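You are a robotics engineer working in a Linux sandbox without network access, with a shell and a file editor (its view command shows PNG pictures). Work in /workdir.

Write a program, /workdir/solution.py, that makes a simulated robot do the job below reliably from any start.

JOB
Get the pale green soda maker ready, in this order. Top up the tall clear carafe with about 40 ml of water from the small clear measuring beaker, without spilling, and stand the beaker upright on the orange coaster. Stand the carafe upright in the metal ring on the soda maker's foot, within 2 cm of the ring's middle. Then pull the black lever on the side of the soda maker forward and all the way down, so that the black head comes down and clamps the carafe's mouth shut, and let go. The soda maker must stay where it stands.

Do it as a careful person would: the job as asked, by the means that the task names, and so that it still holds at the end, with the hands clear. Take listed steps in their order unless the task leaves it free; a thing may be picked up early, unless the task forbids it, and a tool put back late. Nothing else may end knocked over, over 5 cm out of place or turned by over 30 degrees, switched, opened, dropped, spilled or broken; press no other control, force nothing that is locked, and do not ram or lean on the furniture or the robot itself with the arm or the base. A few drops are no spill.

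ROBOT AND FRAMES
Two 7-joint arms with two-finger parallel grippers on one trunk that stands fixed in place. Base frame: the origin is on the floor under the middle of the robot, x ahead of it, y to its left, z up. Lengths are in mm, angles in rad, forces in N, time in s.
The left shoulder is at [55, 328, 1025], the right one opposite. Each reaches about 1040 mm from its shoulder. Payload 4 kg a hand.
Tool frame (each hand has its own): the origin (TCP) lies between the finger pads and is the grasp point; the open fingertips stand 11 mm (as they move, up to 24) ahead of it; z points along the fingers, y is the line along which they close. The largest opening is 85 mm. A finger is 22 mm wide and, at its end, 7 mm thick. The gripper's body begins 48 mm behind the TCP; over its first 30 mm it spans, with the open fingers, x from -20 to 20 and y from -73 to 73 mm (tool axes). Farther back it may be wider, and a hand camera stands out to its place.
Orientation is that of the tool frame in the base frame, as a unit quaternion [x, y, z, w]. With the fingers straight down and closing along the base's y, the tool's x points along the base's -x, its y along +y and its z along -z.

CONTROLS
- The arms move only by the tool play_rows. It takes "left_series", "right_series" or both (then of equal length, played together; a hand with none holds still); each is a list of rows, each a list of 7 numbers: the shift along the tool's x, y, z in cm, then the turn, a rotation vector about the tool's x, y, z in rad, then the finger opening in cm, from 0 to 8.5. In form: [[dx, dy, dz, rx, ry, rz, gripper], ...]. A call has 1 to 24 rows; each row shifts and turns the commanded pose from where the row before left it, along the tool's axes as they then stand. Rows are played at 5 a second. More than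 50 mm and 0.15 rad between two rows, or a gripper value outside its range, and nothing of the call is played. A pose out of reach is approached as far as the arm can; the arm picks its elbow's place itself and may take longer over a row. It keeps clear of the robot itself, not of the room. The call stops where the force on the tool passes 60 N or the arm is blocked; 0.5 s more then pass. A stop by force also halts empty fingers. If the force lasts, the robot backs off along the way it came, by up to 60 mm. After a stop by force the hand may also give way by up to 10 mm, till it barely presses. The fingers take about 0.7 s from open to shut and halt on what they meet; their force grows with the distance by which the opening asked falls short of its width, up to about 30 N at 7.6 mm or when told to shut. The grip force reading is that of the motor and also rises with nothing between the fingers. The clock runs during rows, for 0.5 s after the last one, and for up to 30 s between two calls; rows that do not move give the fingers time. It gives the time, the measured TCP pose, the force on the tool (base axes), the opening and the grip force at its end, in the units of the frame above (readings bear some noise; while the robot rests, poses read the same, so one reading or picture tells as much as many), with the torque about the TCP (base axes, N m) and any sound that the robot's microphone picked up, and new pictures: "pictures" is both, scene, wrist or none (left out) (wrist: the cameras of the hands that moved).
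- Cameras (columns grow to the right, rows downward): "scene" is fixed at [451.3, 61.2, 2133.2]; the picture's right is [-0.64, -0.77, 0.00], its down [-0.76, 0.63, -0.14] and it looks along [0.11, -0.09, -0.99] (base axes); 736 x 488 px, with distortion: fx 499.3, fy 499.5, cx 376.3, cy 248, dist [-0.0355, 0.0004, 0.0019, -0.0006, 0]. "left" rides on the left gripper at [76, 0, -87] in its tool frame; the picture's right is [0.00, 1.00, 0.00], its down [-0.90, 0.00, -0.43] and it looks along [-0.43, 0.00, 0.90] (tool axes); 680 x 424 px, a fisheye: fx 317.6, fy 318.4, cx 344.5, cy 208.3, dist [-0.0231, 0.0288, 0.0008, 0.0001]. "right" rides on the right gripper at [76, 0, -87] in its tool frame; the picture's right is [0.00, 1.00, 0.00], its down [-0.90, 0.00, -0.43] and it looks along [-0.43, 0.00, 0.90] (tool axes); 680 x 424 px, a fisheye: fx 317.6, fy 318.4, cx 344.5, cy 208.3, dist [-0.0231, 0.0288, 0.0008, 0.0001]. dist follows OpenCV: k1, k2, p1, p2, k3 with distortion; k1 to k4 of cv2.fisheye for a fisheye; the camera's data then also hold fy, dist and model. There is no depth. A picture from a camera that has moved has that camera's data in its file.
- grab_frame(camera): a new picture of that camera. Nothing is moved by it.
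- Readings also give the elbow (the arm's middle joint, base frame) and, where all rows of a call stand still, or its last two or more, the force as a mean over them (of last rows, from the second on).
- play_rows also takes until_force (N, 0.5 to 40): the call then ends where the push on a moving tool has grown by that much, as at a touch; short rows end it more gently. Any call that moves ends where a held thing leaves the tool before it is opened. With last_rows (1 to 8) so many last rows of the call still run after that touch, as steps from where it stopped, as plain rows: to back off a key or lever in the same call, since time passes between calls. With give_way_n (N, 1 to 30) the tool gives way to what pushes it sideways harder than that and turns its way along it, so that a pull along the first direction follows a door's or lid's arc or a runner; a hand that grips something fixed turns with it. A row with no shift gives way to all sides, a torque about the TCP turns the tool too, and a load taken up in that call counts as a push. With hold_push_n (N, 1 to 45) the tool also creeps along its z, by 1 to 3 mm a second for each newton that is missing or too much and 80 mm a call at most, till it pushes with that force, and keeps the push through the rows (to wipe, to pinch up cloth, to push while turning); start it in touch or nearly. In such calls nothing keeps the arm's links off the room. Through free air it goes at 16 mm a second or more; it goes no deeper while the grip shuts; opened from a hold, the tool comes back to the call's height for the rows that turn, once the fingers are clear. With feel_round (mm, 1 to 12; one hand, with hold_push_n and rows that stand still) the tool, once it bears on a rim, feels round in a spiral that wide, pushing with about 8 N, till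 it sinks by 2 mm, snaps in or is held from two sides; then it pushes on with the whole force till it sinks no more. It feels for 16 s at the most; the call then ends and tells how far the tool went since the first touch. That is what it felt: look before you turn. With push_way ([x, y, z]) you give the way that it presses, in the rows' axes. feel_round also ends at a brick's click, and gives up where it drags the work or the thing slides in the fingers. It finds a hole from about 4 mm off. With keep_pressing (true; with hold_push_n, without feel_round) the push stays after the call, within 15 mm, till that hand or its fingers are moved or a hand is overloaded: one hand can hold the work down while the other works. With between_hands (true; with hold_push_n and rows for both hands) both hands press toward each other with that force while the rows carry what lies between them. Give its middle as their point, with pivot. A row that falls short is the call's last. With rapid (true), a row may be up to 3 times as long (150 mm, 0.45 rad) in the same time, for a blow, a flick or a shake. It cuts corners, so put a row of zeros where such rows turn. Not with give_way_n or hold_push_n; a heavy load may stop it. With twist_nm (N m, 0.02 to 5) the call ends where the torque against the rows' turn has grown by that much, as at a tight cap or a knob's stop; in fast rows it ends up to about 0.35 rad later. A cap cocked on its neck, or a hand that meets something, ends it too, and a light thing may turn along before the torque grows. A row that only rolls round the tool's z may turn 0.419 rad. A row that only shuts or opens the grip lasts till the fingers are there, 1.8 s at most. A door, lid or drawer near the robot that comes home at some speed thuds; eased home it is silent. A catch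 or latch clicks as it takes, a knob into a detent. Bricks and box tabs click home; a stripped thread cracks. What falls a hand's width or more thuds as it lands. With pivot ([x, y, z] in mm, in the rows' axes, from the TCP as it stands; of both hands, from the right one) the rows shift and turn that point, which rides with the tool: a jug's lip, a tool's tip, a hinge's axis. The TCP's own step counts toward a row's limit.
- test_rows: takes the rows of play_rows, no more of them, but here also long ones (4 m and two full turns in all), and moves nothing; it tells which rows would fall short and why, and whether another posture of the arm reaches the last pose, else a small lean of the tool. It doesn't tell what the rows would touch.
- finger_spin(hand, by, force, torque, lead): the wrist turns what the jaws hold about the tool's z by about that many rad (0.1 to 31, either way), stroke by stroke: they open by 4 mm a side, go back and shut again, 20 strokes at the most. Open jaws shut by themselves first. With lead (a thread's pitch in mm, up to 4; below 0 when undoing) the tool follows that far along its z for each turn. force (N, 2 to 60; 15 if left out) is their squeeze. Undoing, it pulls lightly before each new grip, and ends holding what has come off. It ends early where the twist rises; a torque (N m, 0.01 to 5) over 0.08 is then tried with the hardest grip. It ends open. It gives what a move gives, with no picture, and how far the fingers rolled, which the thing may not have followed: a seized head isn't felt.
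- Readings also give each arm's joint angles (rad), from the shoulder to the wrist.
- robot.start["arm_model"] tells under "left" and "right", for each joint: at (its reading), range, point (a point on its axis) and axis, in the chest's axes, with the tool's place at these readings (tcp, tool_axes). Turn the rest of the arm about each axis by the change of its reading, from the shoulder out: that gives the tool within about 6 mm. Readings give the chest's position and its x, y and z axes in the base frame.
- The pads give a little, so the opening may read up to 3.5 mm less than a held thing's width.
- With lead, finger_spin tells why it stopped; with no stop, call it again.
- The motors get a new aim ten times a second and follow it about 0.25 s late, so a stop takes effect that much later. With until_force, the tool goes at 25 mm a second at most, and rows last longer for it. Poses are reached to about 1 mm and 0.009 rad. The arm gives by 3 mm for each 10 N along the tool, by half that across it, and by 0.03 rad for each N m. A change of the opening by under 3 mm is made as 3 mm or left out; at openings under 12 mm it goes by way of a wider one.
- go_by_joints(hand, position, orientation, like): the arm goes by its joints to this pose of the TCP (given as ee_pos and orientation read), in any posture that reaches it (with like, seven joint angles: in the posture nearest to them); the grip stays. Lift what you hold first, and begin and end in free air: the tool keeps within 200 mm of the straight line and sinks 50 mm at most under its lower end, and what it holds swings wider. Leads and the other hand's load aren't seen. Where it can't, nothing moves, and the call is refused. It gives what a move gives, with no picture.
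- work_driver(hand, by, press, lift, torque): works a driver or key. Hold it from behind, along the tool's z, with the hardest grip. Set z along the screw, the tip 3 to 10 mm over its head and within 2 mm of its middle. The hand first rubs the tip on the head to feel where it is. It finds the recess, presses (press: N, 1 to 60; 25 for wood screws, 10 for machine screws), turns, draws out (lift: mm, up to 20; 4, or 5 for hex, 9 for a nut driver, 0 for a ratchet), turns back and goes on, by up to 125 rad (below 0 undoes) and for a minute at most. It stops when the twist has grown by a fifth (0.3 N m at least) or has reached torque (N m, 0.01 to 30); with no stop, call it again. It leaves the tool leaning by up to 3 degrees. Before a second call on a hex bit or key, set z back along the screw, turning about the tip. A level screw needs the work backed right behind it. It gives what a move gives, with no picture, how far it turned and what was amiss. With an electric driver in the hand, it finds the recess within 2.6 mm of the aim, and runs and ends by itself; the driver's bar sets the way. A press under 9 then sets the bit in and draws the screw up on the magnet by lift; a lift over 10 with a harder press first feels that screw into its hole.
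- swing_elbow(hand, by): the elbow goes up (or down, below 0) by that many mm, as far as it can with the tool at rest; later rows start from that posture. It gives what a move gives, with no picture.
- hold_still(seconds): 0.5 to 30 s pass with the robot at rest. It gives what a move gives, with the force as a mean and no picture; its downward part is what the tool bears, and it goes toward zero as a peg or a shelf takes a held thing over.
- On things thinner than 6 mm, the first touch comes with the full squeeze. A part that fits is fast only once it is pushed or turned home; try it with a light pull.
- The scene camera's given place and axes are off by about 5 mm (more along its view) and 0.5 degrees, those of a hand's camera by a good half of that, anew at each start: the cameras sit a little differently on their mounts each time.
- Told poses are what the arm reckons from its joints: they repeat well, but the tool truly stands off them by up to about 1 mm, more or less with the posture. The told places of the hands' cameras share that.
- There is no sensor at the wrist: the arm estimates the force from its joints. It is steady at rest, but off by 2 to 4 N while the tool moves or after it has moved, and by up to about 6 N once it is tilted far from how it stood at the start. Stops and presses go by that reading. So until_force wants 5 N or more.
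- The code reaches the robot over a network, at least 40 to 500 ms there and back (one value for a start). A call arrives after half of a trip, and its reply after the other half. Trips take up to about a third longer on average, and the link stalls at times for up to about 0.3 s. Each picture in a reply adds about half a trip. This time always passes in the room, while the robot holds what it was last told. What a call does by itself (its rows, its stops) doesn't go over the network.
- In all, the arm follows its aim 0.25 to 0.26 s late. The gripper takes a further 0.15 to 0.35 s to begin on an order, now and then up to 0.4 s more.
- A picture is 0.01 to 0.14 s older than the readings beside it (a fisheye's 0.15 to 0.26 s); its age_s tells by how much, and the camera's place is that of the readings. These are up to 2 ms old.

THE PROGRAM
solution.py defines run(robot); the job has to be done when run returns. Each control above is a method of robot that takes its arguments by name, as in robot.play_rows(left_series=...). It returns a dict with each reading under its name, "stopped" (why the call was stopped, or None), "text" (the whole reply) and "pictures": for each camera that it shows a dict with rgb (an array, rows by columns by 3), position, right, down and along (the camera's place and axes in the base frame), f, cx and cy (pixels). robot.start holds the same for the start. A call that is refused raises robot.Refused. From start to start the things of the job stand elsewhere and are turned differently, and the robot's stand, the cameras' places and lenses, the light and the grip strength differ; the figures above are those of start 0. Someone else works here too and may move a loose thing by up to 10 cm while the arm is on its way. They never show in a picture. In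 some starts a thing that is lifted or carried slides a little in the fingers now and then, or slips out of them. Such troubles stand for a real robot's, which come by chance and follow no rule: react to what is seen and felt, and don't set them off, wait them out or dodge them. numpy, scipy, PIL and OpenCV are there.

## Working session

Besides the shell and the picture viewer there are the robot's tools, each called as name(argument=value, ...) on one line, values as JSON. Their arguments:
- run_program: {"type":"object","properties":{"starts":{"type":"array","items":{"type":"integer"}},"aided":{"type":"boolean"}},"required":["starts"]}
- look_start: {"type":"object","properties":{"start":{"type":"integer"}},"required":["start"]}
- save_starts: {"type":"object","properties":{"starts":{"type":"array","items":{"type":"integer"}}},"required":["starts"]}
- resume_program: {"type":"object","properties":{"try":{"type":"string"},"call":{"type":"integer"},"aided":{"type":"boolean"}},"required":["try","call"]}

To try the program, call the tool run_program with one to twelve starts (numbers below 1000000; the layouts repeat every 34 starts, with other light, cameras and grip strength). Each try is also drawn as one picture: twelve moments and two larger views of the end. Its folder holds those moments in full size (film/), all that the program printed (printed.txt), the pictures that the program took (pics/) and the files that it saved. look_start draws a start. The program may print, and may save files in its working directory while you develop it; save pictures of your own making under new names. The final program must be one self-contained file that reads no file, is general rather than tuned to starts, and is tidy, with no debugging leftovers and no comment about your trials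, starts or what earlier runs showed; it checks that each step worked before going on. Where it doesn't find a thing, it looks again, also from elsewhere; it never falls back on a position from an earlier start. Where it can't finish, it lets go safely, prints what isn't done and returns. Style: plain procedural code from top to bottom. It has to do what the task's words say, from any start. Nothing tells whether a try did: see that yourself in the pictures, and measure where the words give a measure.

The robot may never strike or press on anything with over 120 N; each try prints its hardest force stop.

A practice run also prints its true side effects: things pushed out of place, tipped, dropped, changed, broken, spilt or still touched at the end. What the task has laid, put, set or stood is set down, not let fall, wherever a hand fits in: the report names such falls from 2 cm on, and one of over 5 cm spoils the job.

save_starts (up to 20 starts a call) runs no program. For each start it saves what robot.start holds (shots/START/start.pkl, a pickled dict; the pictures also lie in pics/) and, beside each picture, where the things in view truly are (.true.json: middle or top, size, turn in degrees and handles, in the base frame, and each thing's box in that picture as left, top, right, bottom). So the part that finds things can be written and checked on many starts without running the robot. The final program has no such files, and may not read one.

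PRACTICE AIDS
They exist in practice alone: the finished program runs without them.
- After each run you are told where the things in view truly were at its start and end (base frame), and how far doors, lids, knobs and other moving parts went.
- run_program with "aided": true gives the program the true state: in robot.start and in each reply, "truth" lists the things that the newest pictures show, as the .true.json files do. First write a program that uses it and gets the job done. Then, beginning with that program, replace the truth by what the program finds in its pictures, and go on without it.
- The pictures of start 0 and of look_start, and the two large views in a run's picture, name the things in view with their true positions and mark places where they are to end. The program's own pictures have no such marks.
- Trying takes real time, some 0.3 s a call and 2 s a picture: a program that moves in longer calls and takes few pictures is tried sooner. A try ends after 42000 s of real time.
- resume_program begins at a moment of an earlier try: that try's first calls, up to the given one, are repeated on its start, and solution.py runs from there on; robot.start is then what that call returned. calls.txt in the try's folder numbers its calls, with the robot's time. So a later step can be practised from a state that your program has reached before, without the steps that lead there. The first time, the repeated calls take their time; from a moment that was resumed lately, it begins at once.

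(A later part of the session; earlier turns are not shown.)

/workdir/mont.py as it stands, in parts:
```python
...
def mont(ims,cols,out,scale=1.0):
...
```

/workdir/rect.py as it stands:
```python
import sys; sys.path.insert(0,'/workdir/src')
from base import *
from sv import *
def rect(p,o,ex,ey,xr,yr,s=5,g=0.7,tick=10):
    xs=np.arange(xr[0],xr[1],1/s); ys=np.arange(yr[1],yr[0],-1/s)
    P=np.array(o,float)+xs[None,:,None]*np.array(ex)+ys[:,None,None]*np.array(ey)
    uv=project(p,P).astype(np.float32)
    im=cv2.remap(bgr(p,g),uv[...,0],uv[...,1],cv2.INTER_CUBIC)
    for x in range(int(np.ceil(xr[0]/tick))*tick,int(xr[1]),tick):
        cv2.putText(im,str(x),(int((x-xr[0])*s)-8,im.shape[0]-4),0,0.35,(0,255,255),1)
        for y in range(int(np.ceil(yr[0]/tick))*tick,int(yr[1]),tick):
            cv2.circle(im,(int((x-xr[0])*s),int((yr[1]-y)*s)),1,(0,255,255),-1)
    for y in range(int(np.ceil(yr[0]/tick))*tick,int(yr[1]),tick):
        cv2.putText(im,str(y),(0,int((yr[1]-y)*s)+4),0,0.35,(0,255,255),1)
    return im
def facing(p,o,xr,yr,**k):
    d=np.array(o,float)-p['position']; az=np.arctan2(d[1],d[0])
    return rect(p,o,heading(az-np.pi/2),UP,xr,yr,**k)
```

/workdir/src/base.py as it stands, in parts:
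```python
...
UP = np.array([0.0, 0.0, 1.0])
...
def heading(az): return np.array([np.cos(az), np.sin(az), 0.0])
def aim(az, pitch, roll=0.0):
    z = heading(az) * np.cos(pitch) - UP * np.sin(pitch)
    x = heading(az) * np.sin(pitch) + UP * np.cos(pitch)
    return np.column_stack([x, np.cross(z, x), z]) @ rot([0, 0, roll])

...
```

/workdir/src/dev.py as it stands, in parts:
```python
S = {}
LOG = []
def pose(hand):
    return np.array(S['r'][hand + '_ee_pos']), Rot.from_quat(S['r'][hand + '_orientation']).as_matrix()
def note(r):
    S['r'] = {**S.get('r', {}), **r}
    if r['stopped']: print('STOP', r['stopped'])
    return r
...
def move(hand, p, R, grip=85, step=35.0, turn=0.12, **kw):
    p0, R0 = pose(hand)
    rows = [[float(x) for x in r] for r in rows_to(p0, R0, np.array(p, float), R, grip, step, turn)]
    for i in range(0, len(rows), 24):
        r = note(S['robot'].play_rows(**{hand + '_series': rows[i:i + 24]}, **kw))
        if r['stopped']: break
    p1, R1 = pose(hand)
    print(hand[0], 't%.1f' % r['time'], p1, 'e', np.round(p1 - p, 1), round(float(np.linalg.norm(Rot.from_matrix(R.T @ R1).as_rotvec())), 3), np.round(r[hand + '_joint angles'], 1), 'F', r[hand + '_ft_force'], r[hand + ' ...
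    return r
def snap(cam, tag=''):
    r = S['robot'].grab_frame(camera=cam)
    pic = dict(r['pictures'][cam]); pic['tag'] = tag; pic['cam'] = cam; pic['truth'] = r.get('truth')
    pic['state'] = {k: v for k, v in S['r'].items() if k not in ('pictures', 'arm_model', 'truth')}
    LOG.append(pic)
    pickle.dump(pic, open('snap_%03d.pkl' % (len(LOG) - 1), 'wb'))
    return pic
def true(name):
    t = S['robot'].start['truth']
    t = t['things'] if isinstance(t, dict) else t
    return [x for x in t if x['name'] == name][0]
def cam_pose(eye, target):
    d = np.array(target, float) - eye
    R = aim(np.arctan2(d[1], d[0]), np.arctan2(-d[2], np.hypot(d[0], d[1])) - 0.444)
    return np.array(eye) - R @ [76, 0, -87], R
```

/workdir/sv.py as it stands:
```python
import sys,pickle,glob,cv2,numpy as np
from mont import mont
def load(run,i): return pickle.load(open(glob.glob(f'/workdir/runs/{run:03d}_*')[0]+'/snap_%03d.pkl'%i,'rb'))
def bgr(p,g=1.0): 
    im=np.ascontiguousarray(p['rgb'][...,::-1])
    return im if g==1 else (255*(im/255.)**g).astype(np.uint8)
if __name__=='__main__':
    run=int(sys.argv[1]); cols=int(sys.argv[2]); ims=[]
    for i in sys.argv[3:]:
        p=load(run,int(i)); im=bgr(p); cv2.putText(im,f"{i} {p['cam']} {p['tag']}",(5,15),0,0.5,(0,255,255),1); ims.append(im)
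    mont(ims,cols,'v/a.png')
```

View /workdir/v/a.png

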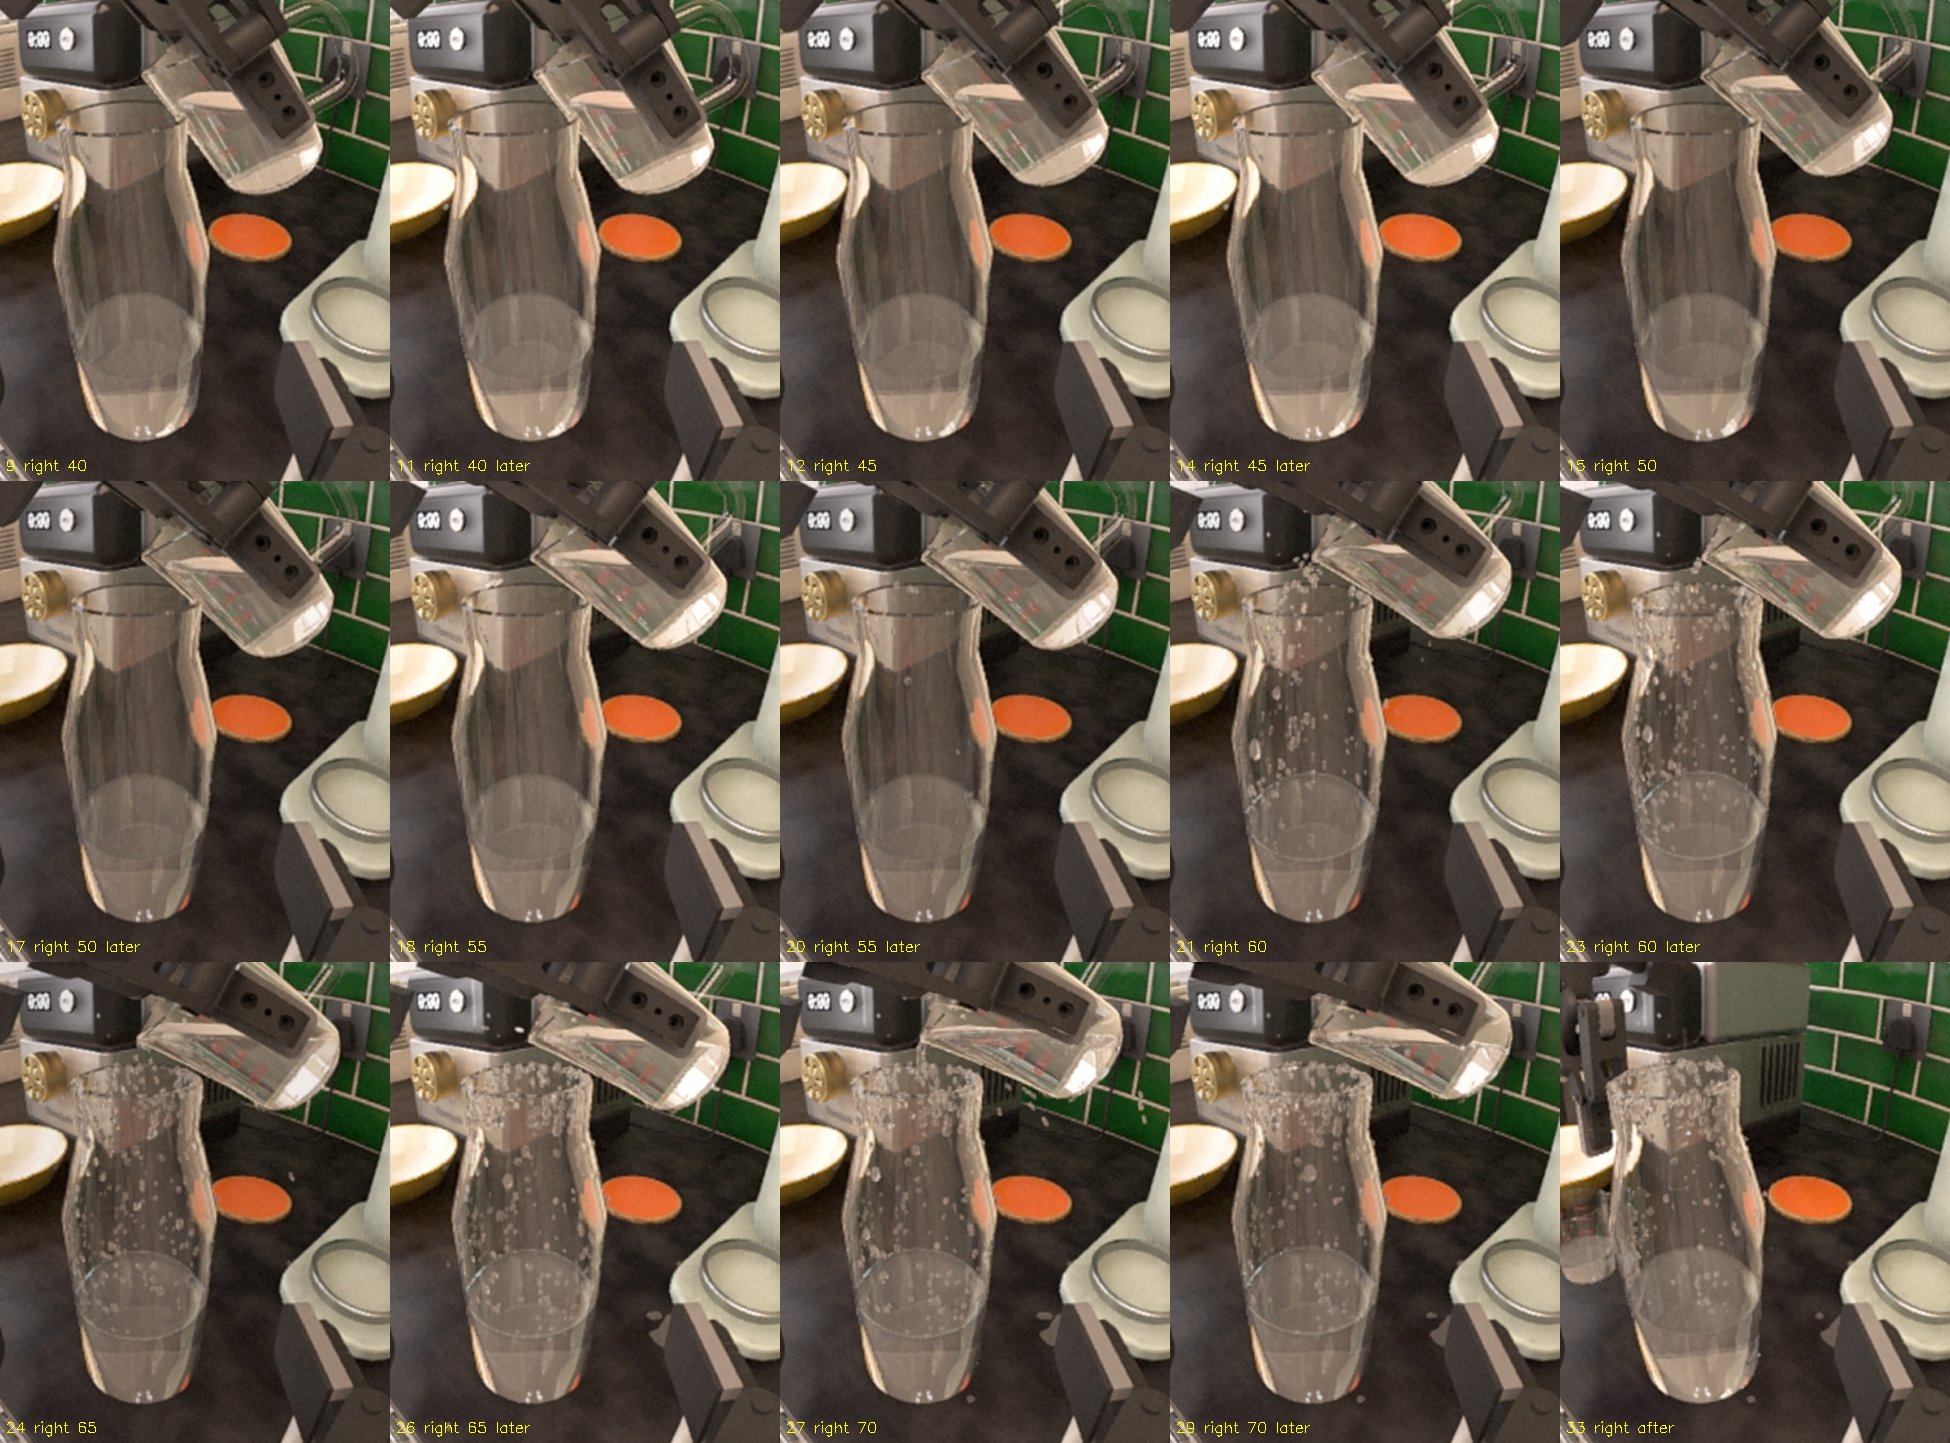

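```bash
cd /workdir; python3 -c "
from rect import *
ims=[]
for i in (18,20,21,23,24,26,27,29):
    p=load(5,i); im=rect(p,[576,25,1104],heading(np.radians(-35)),UP,(-45,75),(-45,50),s=4,g=0.9); cv2.putText(im,f\"{i} {p['tag']}\",(25,20),0,0.5,(0,255,255),1); ims.append(im)
mont(ims,4,'v/a.png')
a=rect(load(5,0),[379.1,100.5,1180],[1,0,0],UP,(-90,130),(-30,260),s=3)
b=rect(load(5,1),[380.1,99.9,1180],[1,0,0],UP,(-110,110),(-30,260),s=3)
mont([a,b],2,'v/b.png')
"
```

```text
(no output)
```

View /workdir/v/a.png

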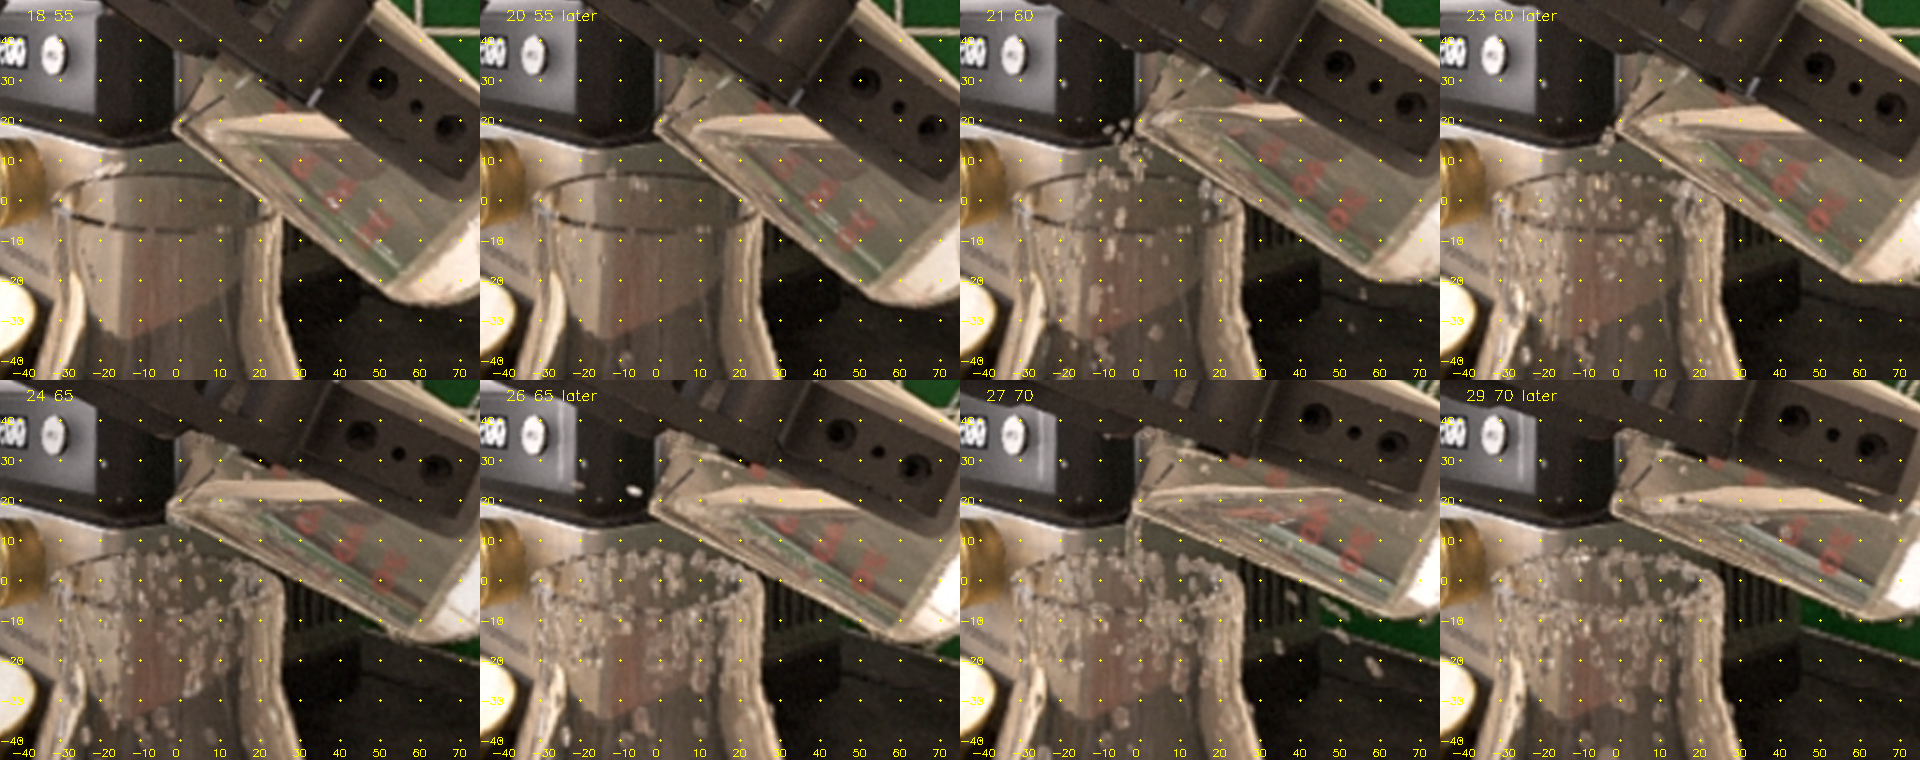

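View /workdir/v/b.png

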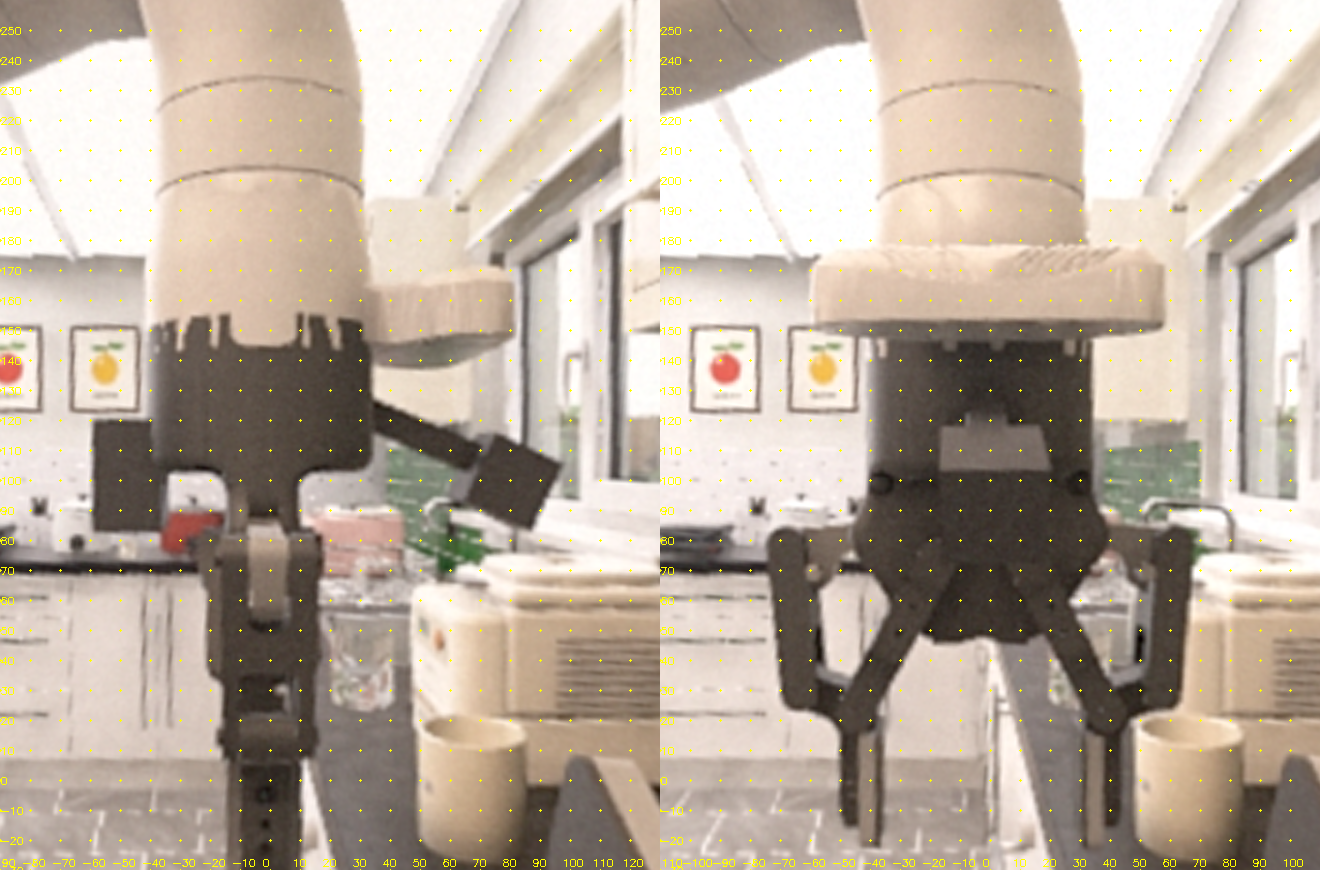

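```bash
cd /workdir
cat > src/arm.py <<'E'
def forward(hand, q):
    m = S['robot'].start['arm_model'][hand]; chest = np.array(S['robot'].start['chest position'])
    R = np.eye(3); t = np.zeros(3); pts = []; axes = []
    for i in range(7):
        p, a = np.array(m['point'][i]), np.array(m['axis'][i])
        pts.append(R @ p + t); axes.append(R @ a)
        Ri = cv2.Rodrigues(a / np.linalg.norm(a) * (q[i] - m['at'][i]))[0]
        t = R @ (p - Ri @ p) + t; R = R @ Ri
    return R @ m['tcp'] + t + chest, R @ np.array(m['tool_axes']).T, np.array(pts) + chest, np.array(axes)

def posture(hand, p, R, q=None, stiff=0.02):
    lim = np.array(S['robot'].start['arm_model'][hand]['range']) + [0.05, -0.05]
    s = 1 if hand == 'left' else -1
    if q is None: q = [0.5, 0.3, 0, 1.7, 0, 0.3, 0]
    q = np.array(q, float)
    for i in range(60):
        pp, RR, pts, axes = forward(hand, q)
        e = np.r_[(p - pp) / 300, cv2.Rodrigues(R @ RR.T)[0][:, 0]]
        J = np.r_[np.cross(axes, pp - pts).T / 300, axes.T]
        w = stiff * (i < 40) * np.array([0, 0, 1, 0, 0.3, 0, 0.1])
        dq = np.linalg.solve(J.T @ J + np.diag(w + 0.004), J.T @ e - w * q)
        q = np.clip(q + dq * min(1, 0.4 / np.abs(dq).max()), *lim.T)
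    return q, np.linalg.norm(e)

def jump(hand, p, R):
    q, e = posture(hand, np.array(p, float), R)
    r = note(S['robot'].go_by_joints(hand=hand, position=[float(x) for x in p], orientation=[float(x) for x in Rot.from_matrix(R).as_quat()], like=[float(x) for x in q]))
    print('J', hand[0], 't%.1f' % r['time'], r[hand + '_ee_pos'], 'ik %.3f' % e, np.round(q, 1), np.round(r[hand + '_joint angles'], 1), r[hand + '_elbow'], file=OUT)
    return r
E
python3 - <<'E'
s=open('/workdir/src/dev.py').read()
s=s.replace("LOG = []\n","LOG = []\nOUT = open('log.txt', 'w', buffering=1)\nCALLS = []\n")
s=s.replace("r[hand + '_finger_gap'])","r[hand + '_finger_gap'], file=OUT)")
s=s.replace("    if r['stopped']: print('STOP', r['stopped'])","    CALLS.append({k: v for k, v in r.items() if k not in ('pictures', 'arm_model')}); pickle.dump(CALLS, open('calls.pkl', 'wb'))\n    if r['stopped']: print('STOP', r['stopped']); print('STOP', r['stopped'], file=OUT)\n    for line in r['text'].split('\\n'):\n        if ':' not in line: print('  >>', line, file=OUT)")
open('/workdir/src/dev.py','w').write(s)
E
cat > src/e3.py <<'E'
def run(robot):
    S['robot'] = robot; note(robot.start)
    D = np.radians
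    for hand, s in (('left', 1), ('right', -1)):
        jump(hand, [380, 320 * s, 1180], aim(0, D(80)))
    b = true('small measuring beaker'); yaw = D(b['yaw']); B = np.array(b['centre']) + 12 * heading(yaw); B[2] = 910
    C = np.array(true('soda carafe')['centre']); C[2] = 910
    eye = C + [-70, -120, 250]
    jump('right', *cam_pose(eye + [-30, -30, 60], C + [0, 0, 250]))
    move('right', *cam_pose(eye, C + [10, -5, 200])); snap('right', 'before')
    R = aim(yaw + np.pi, D(90))
    jump('left', B + [0, 0, 200], R)
    move('left', B + [0, 0, 140], R, 70); snap('left', 'above')
    move('left', B + [0, 0, 44], R, 70, step=15)
    move('left', B + [0, 0, 44], R, 0)
    p0, R0 = pose('left')
    lip = R0.T @ (B + 33 * heading(yaw) + [0, 0, 70] - p0)
    move('left', B + [0, 0, 240], R, 0, step=15)
    az = D(-30)
    def at(t, dz=15, back=0):
        R = aim(az, D(90 - t)); return C + [0, 0, 194 + dz] + heading(az) * (2 + back) - R @ lip, R
    move('left', *at(25, 90, 0), 0, step=15, turn=0.06)
    move('left', *at(42, 30), 0, step=10, turn=0.03); snap('right', '42')
    move('left', *at(55, 22), 0, step=10, turn=0.12)
    for i in range(7): snap('right', 'fast')
    robot.hold_still(seconds=3); snap('right', 'later')
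    for t in (56.5, 58, 59.5, 61, 62.5, 64):
        r = move('left', *at(t, 22), 0, step=10, turn=0.02); snap('right', '%d' % t)
    move('left', *at(42, 30), 0, step=10, turn=0.06)
    move('left', *at(25, 90, 0), 0, step=15, turn=0.06)
    move('left', B + [0, 0, 240], R, 0, step=15, turn=0.06)
    move('left', B + [0, 0, 45], R, 0, step=15)
    move('left', B + [0, 0, 45], R, 70)
    move('left', B + [0, 0, 140], R, 70); snap('left', 'above')
    move('right', *cam_pose(eye + [-30, -30, 60], C + [30, 0, 0])); snap('right', 'after')
E
cat src/base.py src/dev.py src/arm.py src/e3.py > solution.py
```

```text
(no output)
```

run_program(starts=[1], aided=true)

```text
start 1: the program crashed; ended at 17 s after 3 calls; force stops 0; side effects: none; picture: runs/006_start1/film.png
truly, at the start (base frame, mm): small measuring beaker middle [590.0, 170.0, 945.0], turned 180.0 degrees; soda carafe middle [576.0, 25.0, 1007.0], turned 35.0 degrees; cork coaster middle [809.0, 102.0, 913.0], turned -58.0 degrees; soda maker stand top [755.0, -60.0, 926.0], turned -90.0 degrees; soda maker clamp lever middle [770.0, -114.0, 1268.0], turned to 0.1 degrees (shut 0.0, open 85.0); strawberry middle [550.0, -388.0, 929.0], turned -154.0 degrees; strawberry middle [581.0, -347.0, 929.0], turned 86.0 degrees; blue berry dish middle [580.0, -370.0, 921.0], turned 90.0 degrees; strawberry middle [604.0, -380.0, 930.0], turned -29.0 degrees; white milk pitcher middle [570.0, -150.0, 972.0], turned -90.0 degrees; yellow pasta dish middle [615.0, 320.0, 936.0], turned 90.0 degrees; pasta die ring middle [689.0, 320.0, 1035.0], turned to 60.0 degrees (shut 0.0, open 60.0); pasta maker start button middle [701.0, 275.0, 1123.0], slid to -0.0 (shut 0.0, open 3.0); blender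 speed dial middle [717.0, -370.0, 995.0], turned to 0.0 degrees (shut 0.0, open 120.0); flour crock middle [610.0, 660.0, 965.0], turned -90.0 degrees; blender jug middle [810.0, -395.0, 1163.0], turned -90.0 degrees
truly, at the end (base frame, mm): small measuring beaker middle [590.0, 170.0, 945.0], turned 180.0 degrees; soda carafe middle [576.0, 25.0, 1007.0], turned 35.0 degrees; cork coaster middle [809.0, 102.0, 913.0], turned -58.0 degrees; soda maker stand top [755.0, -60.0, 926.0], turned -90.0 degrees; soda maker clamp lever middle [770.0, -114.0, 1268.0], turned to 0.1 degrees (shut 0.0, open 85.0); strawberry middle [550.0, -388.0, 929.0], turned -154.0 degrees; strawberry middle [581.0, -347.0, 929.0], turned 86.0 degrees; white milk pitcher middle [570.0, -150.0, 972.0], turned -90.0 degrees; pasta maker start button middle [701.0, 275.0, 1123.0], slid to -0.0 (shut 0.0, open 3.0); blue berry dish middle [580.0, -370.0, 921.0], turned 90.0 degrees; strawberry middle [604.0, -380.0, 930.0], turned -29.0 degrees; pasta die ring middle [689.0, 320.0, 1035.0], turned to 60.0 degrees (shut 0.0, open 60.0); yellow pasta dish middle [615.0, 320.0, 936.0], turned 90.0 degrees; blender speed dial middle [717.0, -370.0, 995.0], turned to 0.0 degrees (shut 0.0, open 120.0); blender jug middle [810.0, -395.0, 1163.0], turned -90.0 degrees; blender lid middle [810.0, -370.0, 1272.0], turned -90.0 degrees
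truly, parts that move: soda maker clamp lever turns from 0 (shut) to 85 (open) degrees: 0.1 at the start, 0.1 to 0.1 on the way, 0.1 at the end; pasta die ring turns from 0 (shut) to 60 (open) degrees: 60 at the start, 60 to 60 on the way, 60 at the end; pasta maker start button slides from 0 (shut) to 3 (open) mm: -0 at the start, -0 to -0 on the way, -0 at the end; blender speed dial turns from 0 (shut) to 120 (open) degrees: 0 at the start, 0 to 0 on the way, 0 at the end
Traceback (most recent call last):
  File "solution.py", line 124, in run
    jump('right', *cam_pose(eye + [-30, -30, 60], C + [0, 0, 250]))
    ~~~~^^^^^^^^^^^^^^^^^^^^^^^^^^^^^^^^^^^^^^^^^^^^^^^^^^^^^^^^^^^
  File "solution.py", line 113, in jump
    r = note(S['robot'].go_by_joints(hand=hand, position=[float(x) for x in p], orientation=[float(x) for x in Rot.from_matrix(R).as_quat()], like=[float(x) for x in q]))
             ~~~~~~~~~~~~~~~~~~~~~~~^^^^^^^^^^^^^^^^^^^^^^^^^^^^^^^^^^^^^^^^^^^^^^^^^^^^^^^^^^^^^^^^^^^^^^^^^^^^^^^^^^^^^^^^^^^^^^^^^^^^^^^^^^^^^^^^^^^^^^^^^^^^^^^^^^^^^
Refused: it found no way there; nothing moved
```

```bash
cd /workdir; cut -c1-200 runs/006_start1/log.txt; python3 -c "
from rect import *
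ims=[]
for i in range(2,17):
    p=load(6,i); im=rect(p,[576,25,1104],heading(np.radians(-30)),UP,(-45,75),(-45,55),s=3.2,g=0.9); cv2.putText(im,f\"{i} {p['tag']}\",(25,20),0,0.5,(0,255,255),1); ims.append(im)
ims.append(bgr(load(6,18))[50:370,150:534]); ims=ims[1:]
mont(ims,5,'v/a.png')"
```

```text
J l t8.6 [380.1, 320.3, 1180.1] ik 0.000 [ 0.  -0.1 -0.   1.5  0.   1.5 -0. ] [-0.  -0.1 -0.1  1.5 -0.   1.5 -0. ] [15.9, 334.0, 1443.0]
J r t16.9 [380.4, -319.8, 1179.9] ik 0.000 [ 0.  -0.1 -0.   1.5  0.   1.5 -0. ] [-0.  -0.1 -0.   1.5  0.   1.5 -0. ] [16.1, -335.0, 1443.0]Traceback (most recent call last):
  File "<string>", line 5, in <module>
    p=load(6,i); im=rect(p,[576,25,1104],heading(np.radians(-30)),UP,(-45,75),(-45,55),s=3.2,g=0.9); cv2.putText(im,f"{i} {p['tag']}",(25,20),0,0.5,(0,255,255),1); ims.append(im)
  File "/workdir/sv.py", line 3, in load
    def load(run,i): return pickle.load(open(glob.glob(f'/workdir/runs/{run:03d}_*')[0]+'/snap_%03d.pkl'%i,'rb'))
                                        ~~~~^^^^^^^^^^^^^^^^^^^^^^^^^^^^^^^^^^^^^^^^^^^^^^^^^^^^^^^^^^^^^^^^^^^^
FileNotFoundError: [Errno 2] No such file or directory: '/workdir/runs/006_start1/snap_002.pkl'
```

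View /workdir/v/a.png

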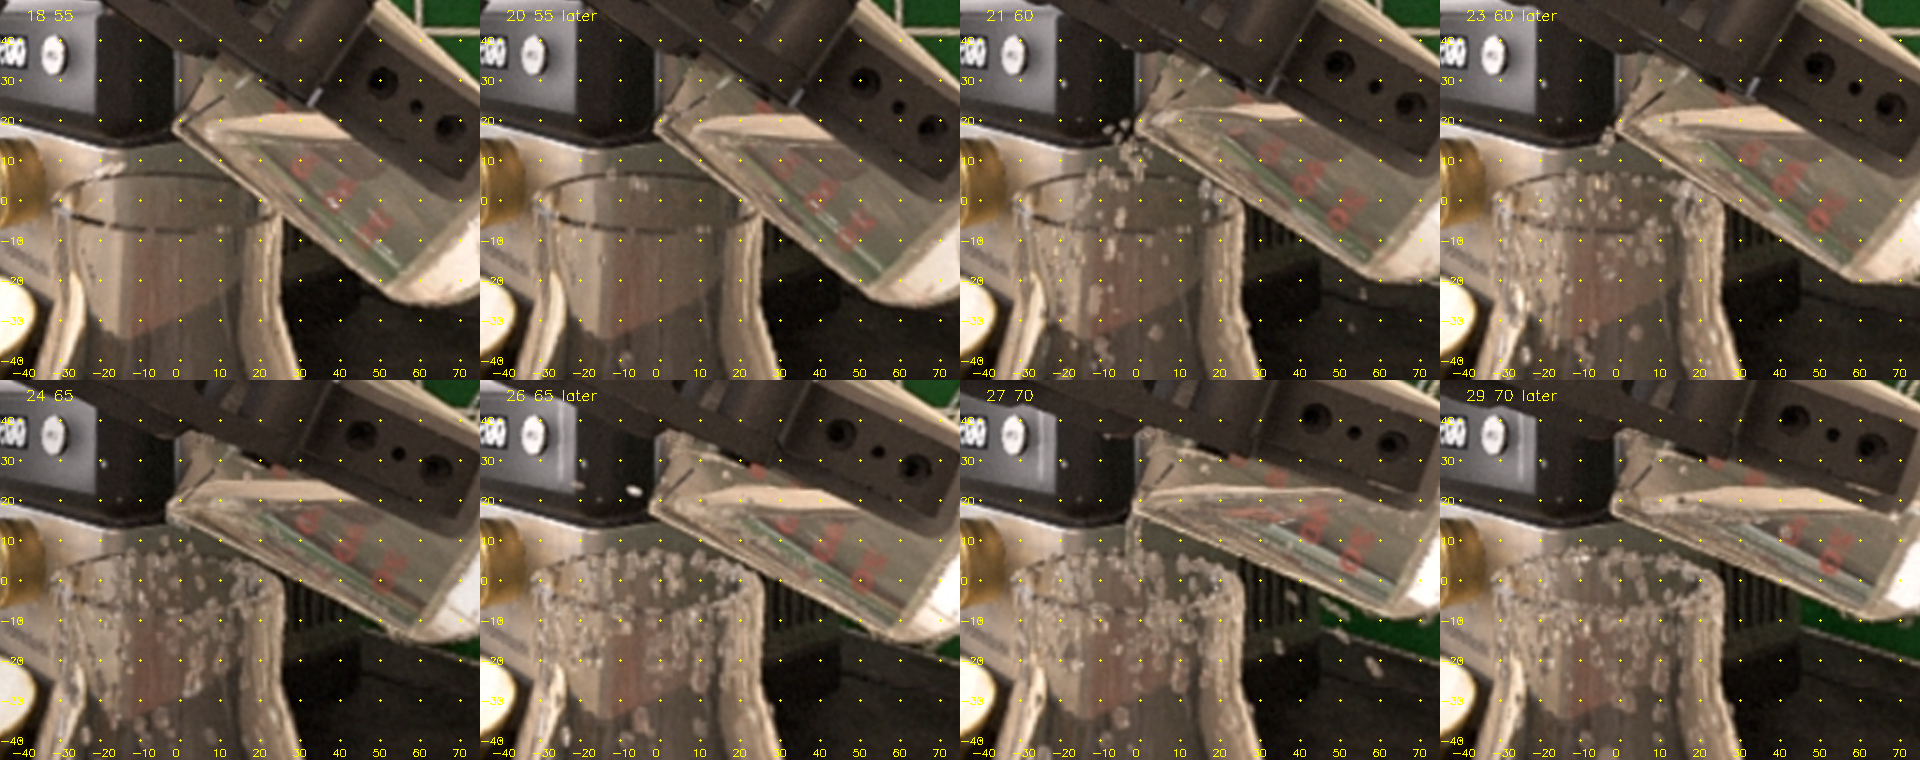

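```bash
cd /workdir; cat > off.py <<'E'
import io,types,os
_src=open('/workdir/src/base.py').read()+open('/workdir/src/dev.py').read().replace("open('log.txt', 'w', buffering=1)","None")+open('/workdir/src/arm.py').read()
exec(_src)
S['robot']=types.SimpleNamespace(start=pickle.load(open('/workdir/shots/1/start.pkl','rb')))
D=np.radians
np.set_printoptions(precision=2,suppress=True,linewidth=200)
E
python3 -c "
from off import *
C=np.array([576,25,910.])
for eye,t in ((C+[-100,-150,310],C+[0,0,250]),(C+[-70,-120,250],C+[10,-5,200]),(C+[-100,-150,310],C+[30,0,0]),(C+[-120,-130,240],C+[0,0,110]),(C+[-100,-130,300],C+[0,0,160]),(C+[-100,-110,260],C+[0,0,160])):
    p,R=cam_pose(eye,t); q,e=posture('right',p,R); print(p,q,e,forward('right',q)[2][[3,5]].ravel())
"
```

```text
[ 529.06  -45.42 1155.22] [ 0.09  0.43 -0.    2.3   0.89 -1.44 -0.31] 1.8469555807013103e-15 [ 236.63 -319.5  1406.68  358.72 -301.06 1117.49]
[ 559.81  -17.64 1093.18] [ 0.18  0.63  0.01  2.25  0.78 -1.49 -0.19] 5.529262395464586e-16 [ 303.92 -290.17 1365.49  384.04 -270.48 1062.05]
[ 498.03  -99.58 1109.49] [ 0.12  0.01  0.    2.14 -1.4   0.62  1.81] 9.485738130147935e-16 [  65.61 -334.93 1445.57  325.97 -298.09 1273.12]
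[ 504.23  -52.75 1058.96] [ 0.19  0.37 -0.04  2.47  0.66 -1.13 -0.18] 3.9061903347389765e-16 [ 209.46 -306.94 1417.56  298.15 -276.13 1117.46]
[ 515.2   -54.04 1114.02] [ 0.12  0.19 -0.03  2.27  1.07 -0.88 -0.61] 8.695887151421203e-16 [ 137.74 -326.61 1438.4   333.03 -290.95 1194.54]
[ 526.34  -29.63 1081.99] [ 0.25  0.37 -0.03  2.38  0.63 -1.09 -0.22] 7.105427357601002e-17 [ 207.   -298.92 1417.93  320.5  -256.18 1127.82]
```

```bash
cd /workdir; sed -i "s/    jump('right', \*cam_pose(eye + \[-30, -30, 60\], C + \[0, 0, 250\]))/    move('right', *cam_pose(eye + [-30, -30, 60], C + [0, 0, 250]))/; s/    jump('left', B + \[0, 0, 200\], R)/    move('left', B + [0, 0, 200], R)/" src/e3.py; cat src/base.py src/dev.py src/arm.py src/e3.py > solution.py
```

```text
(no output)
```

run_program(starts=[1], aided=true)

```text
start 1: the program ran to its end; ended at 74 s after 45 calls; force stops 0; side effects: none; picture: runs/007_start1/film.png
truly, at the start (base frame, mm): small measuring beaker middle [590.0, 170.0, 945.0], turned 180.0 degrees; soda carafe middle [576.0, 25.0, 1007.0], turned 35.0 degrees; cork coaster middle [809.0, 102.0, 913.0], turned -58.0 degrees; soda maker stand top [755.0, -60.0, 926.0], turned -90.0 degrees; soda maker clamp lever middle [770.0, -114.0, 1268.0], turned to 0.1 degrees (shut 0.0, open 85.0); strawberry middle [550.0, -388.0, 929.0], turned -154.0 degrees; strawberry middle [581.0, -347.0, 929.0], turned 86.0 degrees; blue berry dish middle [580.0, -370.0, 921.0], turned 90.0 degrees; strawberry middle [604.0, -380.0, 930.0], turned -29.0 degrees; white milk pitcher middle [570.0, -150.0, 972.0], turned -90.0 degrees; yellow pasta dish middle [615.0, 320.0, 936.0], turned 90.0 degrees; pasta die ring middle [689.0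, 320.0, 1035.0], turned to 60.0 degrees (shut 0.0, open 60.0); pasta maker start button middle [701.0, 275.0, 1123.0], slid to -0.0 (shut 0.0, open 3.0); blender speed dial middle [717.0, -370.0, 995.0], turned to 0.0 degrees (shut 0.0, open 120.0); flour crock middle [610.0, 660.0, 965.0], turned -90.0 degrees; blender jug middle [810.0, -395.0, 1163.0], turned -90.0 degrees
truly, at the end (base frame, mm): small measuring beaker middle [590.0, 169.0, 945.0], turned 180.0 degrees; soda carafe middle [576.0, 25.0, 1007.0], turned 35.0 degrees; cork coaster middle [809.0, 102.0, 913.0], turned -58.0 degrees; soda maker stand top [755.0, -60.0, 926.0], turned -90.0 degrees; soda maker clamp lever middle [770.0, -114.0, 1268.0], turned to 0.1 degrees (shut 0.0, open 85.0); white milk pitcher middle [570.0, -150.0, 972.0], turned -90.0 degrees; pasta maker start button middle [701.0, 275.0, 1123.0], slid to -0.0 (shut 0.0, open 3.0); pasta die ring middle [689.0, 320.0, 1035.0], turned to 60.0 degrees (shut 0.0, open 60.0); yellow pasta dish middle [615.0, 320.0, 936.0], turned 90.0 degrees; soda maker head middle [755.0, -60.0, 1182.0], slid to 0.2 (shut 0.0, open 53.0); pasta maker middle [830.0, 320.0, 1040.0], turned -90.0 degrees; pasta maker tub middle [860.0, 320.0, 1117.0], turned -90.0 degrees; soda maker gas button middle [780.0, -60.0, 1274.0], slid to -0.0 (shut 0.0, open 8.0); blue berry dish middle [580.0, -370.0, 921.0], turned 90.0 degrees; pasta maker lid middle [857.0, 320.0, 1183.0], turned to -0.0 degrees (shut 0.0, open 98.0); soda maker middle [800.0, -60.0, 1086.0], turned -90.0 degrees
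truly, parts that move: soda maker clamp lever turns from 0 (shut) to 85 (open) degrees: 0.1 at the start, 0.1 to 0.1 on the way, 0.1 at the end; pasta die ring turns from 0 (shut) to 60 (open) degrees: 60 at the start, 60 to 60 on the way, 60 at the end; pasta maker start button slides from 0 (shut) to 3 (open) mm: -0 at the start, -0 to -0 on the way, -0 at the end; blender speed dial turns from 0 (shut) to 120 (open) degrees: 0 at the start, 0 to 0 on the way, 0 at the end; soda maker head slides from 0 (shut) to 53 (open) mm: 0.2 at the start, 0.2 to 0.2 on the way, 0.2 at the end; soda maker gas button slides from 0 (shut) to 8 (open) mm: -0 at the start, -0 to -0 on the way, -0 at the end; pasta maker lid turns from 0 (shut) to 98 (open) degrees: -0 at the start, -0 to -0 on the way, -0 at the end; cutlery top drawer slides from 0 (shut) to 445 (open) mm: 0 at the start, 0 to 0 on the way, 0 at the end
STOP stopped in row 15 (right hand): the arm was blocked (upper arm on something outside); the commanded pose is now the measured one
STOP stopped in row 2 (right hand): the arm was blocked (upper arm on something outside); the commanded pose is now the measured one
```

```bash
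cd /workdir; cut -c1-200 runs/007_start1/log.txt | head -14; python3 -c "
from rect import *
ims=[]
for i in range(3,17):
    p=load(7,i); im=rect(p,[576,25,1104],heading(np.radians(-30)),UP,(-45,75),(-45,55),s=3.2,g=0.9); cv2.putText(im,f\"{i} {p['tag']}\",(25,20),0,0.5,(0,255,255),1); ims.append(im)
ims.append(bgr(load(7,18))[50:370,150:534])
mont(ims,5,'v/a.png')"
```

```text
J l t8.6 [379.8, 320.4, 1180.2] ik 0.000 [ 0.  -0.1 -0.   1.5  0.   1.5 -0. ] [-0.  -0.1 -0.1  1.5 -0.   1.5 -0. ] [13.9, 333.0, 1443.0]
J r t16.9 [379.8, -320.0, 1179.8] ik 0.000 [ 0.  -0.1 -0.   1.5  0.   1.5 -0. ] [-0.  -0.1 -0.   1.5 -0.   1.5 -0. ] [14.1, -335.0, 1443.0]
STOP stopped in row 15 (right hand): the arm was blocked (upper arm on something outside); the commanded pose is now the measured one
  >> the right upper arm leant on something, up to 71 N
r t22.3 [ 516.4  -81.7 1158.1] e [-12.7 -36.3   2.9] 0.199 [ 2.2 -1.2  1.2  2.4 -0.5 -0.6  1.5] F [-1.5, -0.3, 1.1] 85.2
STOP stopped in row 2 (right hand): the arm was blocked (upper arm on something outside); the commanded pose is now the measured one
  >> the right upper arm leant on something, up to 44 N
r t23.4 [ 522.1  -79.  1152.8] e [-37.7 -61.4  59.6] 0.166 [ 2.3 -1.2  1.2  2.4 -0.5 -0.7  1.5] F [-1.1, 0.1, 0.6] 85.2
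  >> the right upper arm leant on something, up to 16 N
l t26.0 [ 577.8  169.2 1109.9] e [-0.2 -0.8 -0.1] 0.007 [ 0.2  0.6 -0.2  0.8  0.1  1.7 -0.4] F [-0.8, 0.2, -1.4] 85.2
  >> the right upper arm leant on something, up to 13 N
l t27.7 [ 577.9  170.7 1049.6] e [-0.1  0.7 -0.4] 0.006 [ 0.2  0.6 -0.2  1.1  0.1  1.5 -0.4] F [0.6, -1.7, 0.4] 70.4
  >> the right upper arm leant on something, up to 12 N
l t30.3 [578.3 169.2 953.6] e [ 0.3 -0.8 -0.4] 0.008 [ 0.2  0.6 -0.2  1.3  0.1  1.2 -0.4] F [-0.7, 0.2, 0.3] 70.4
```

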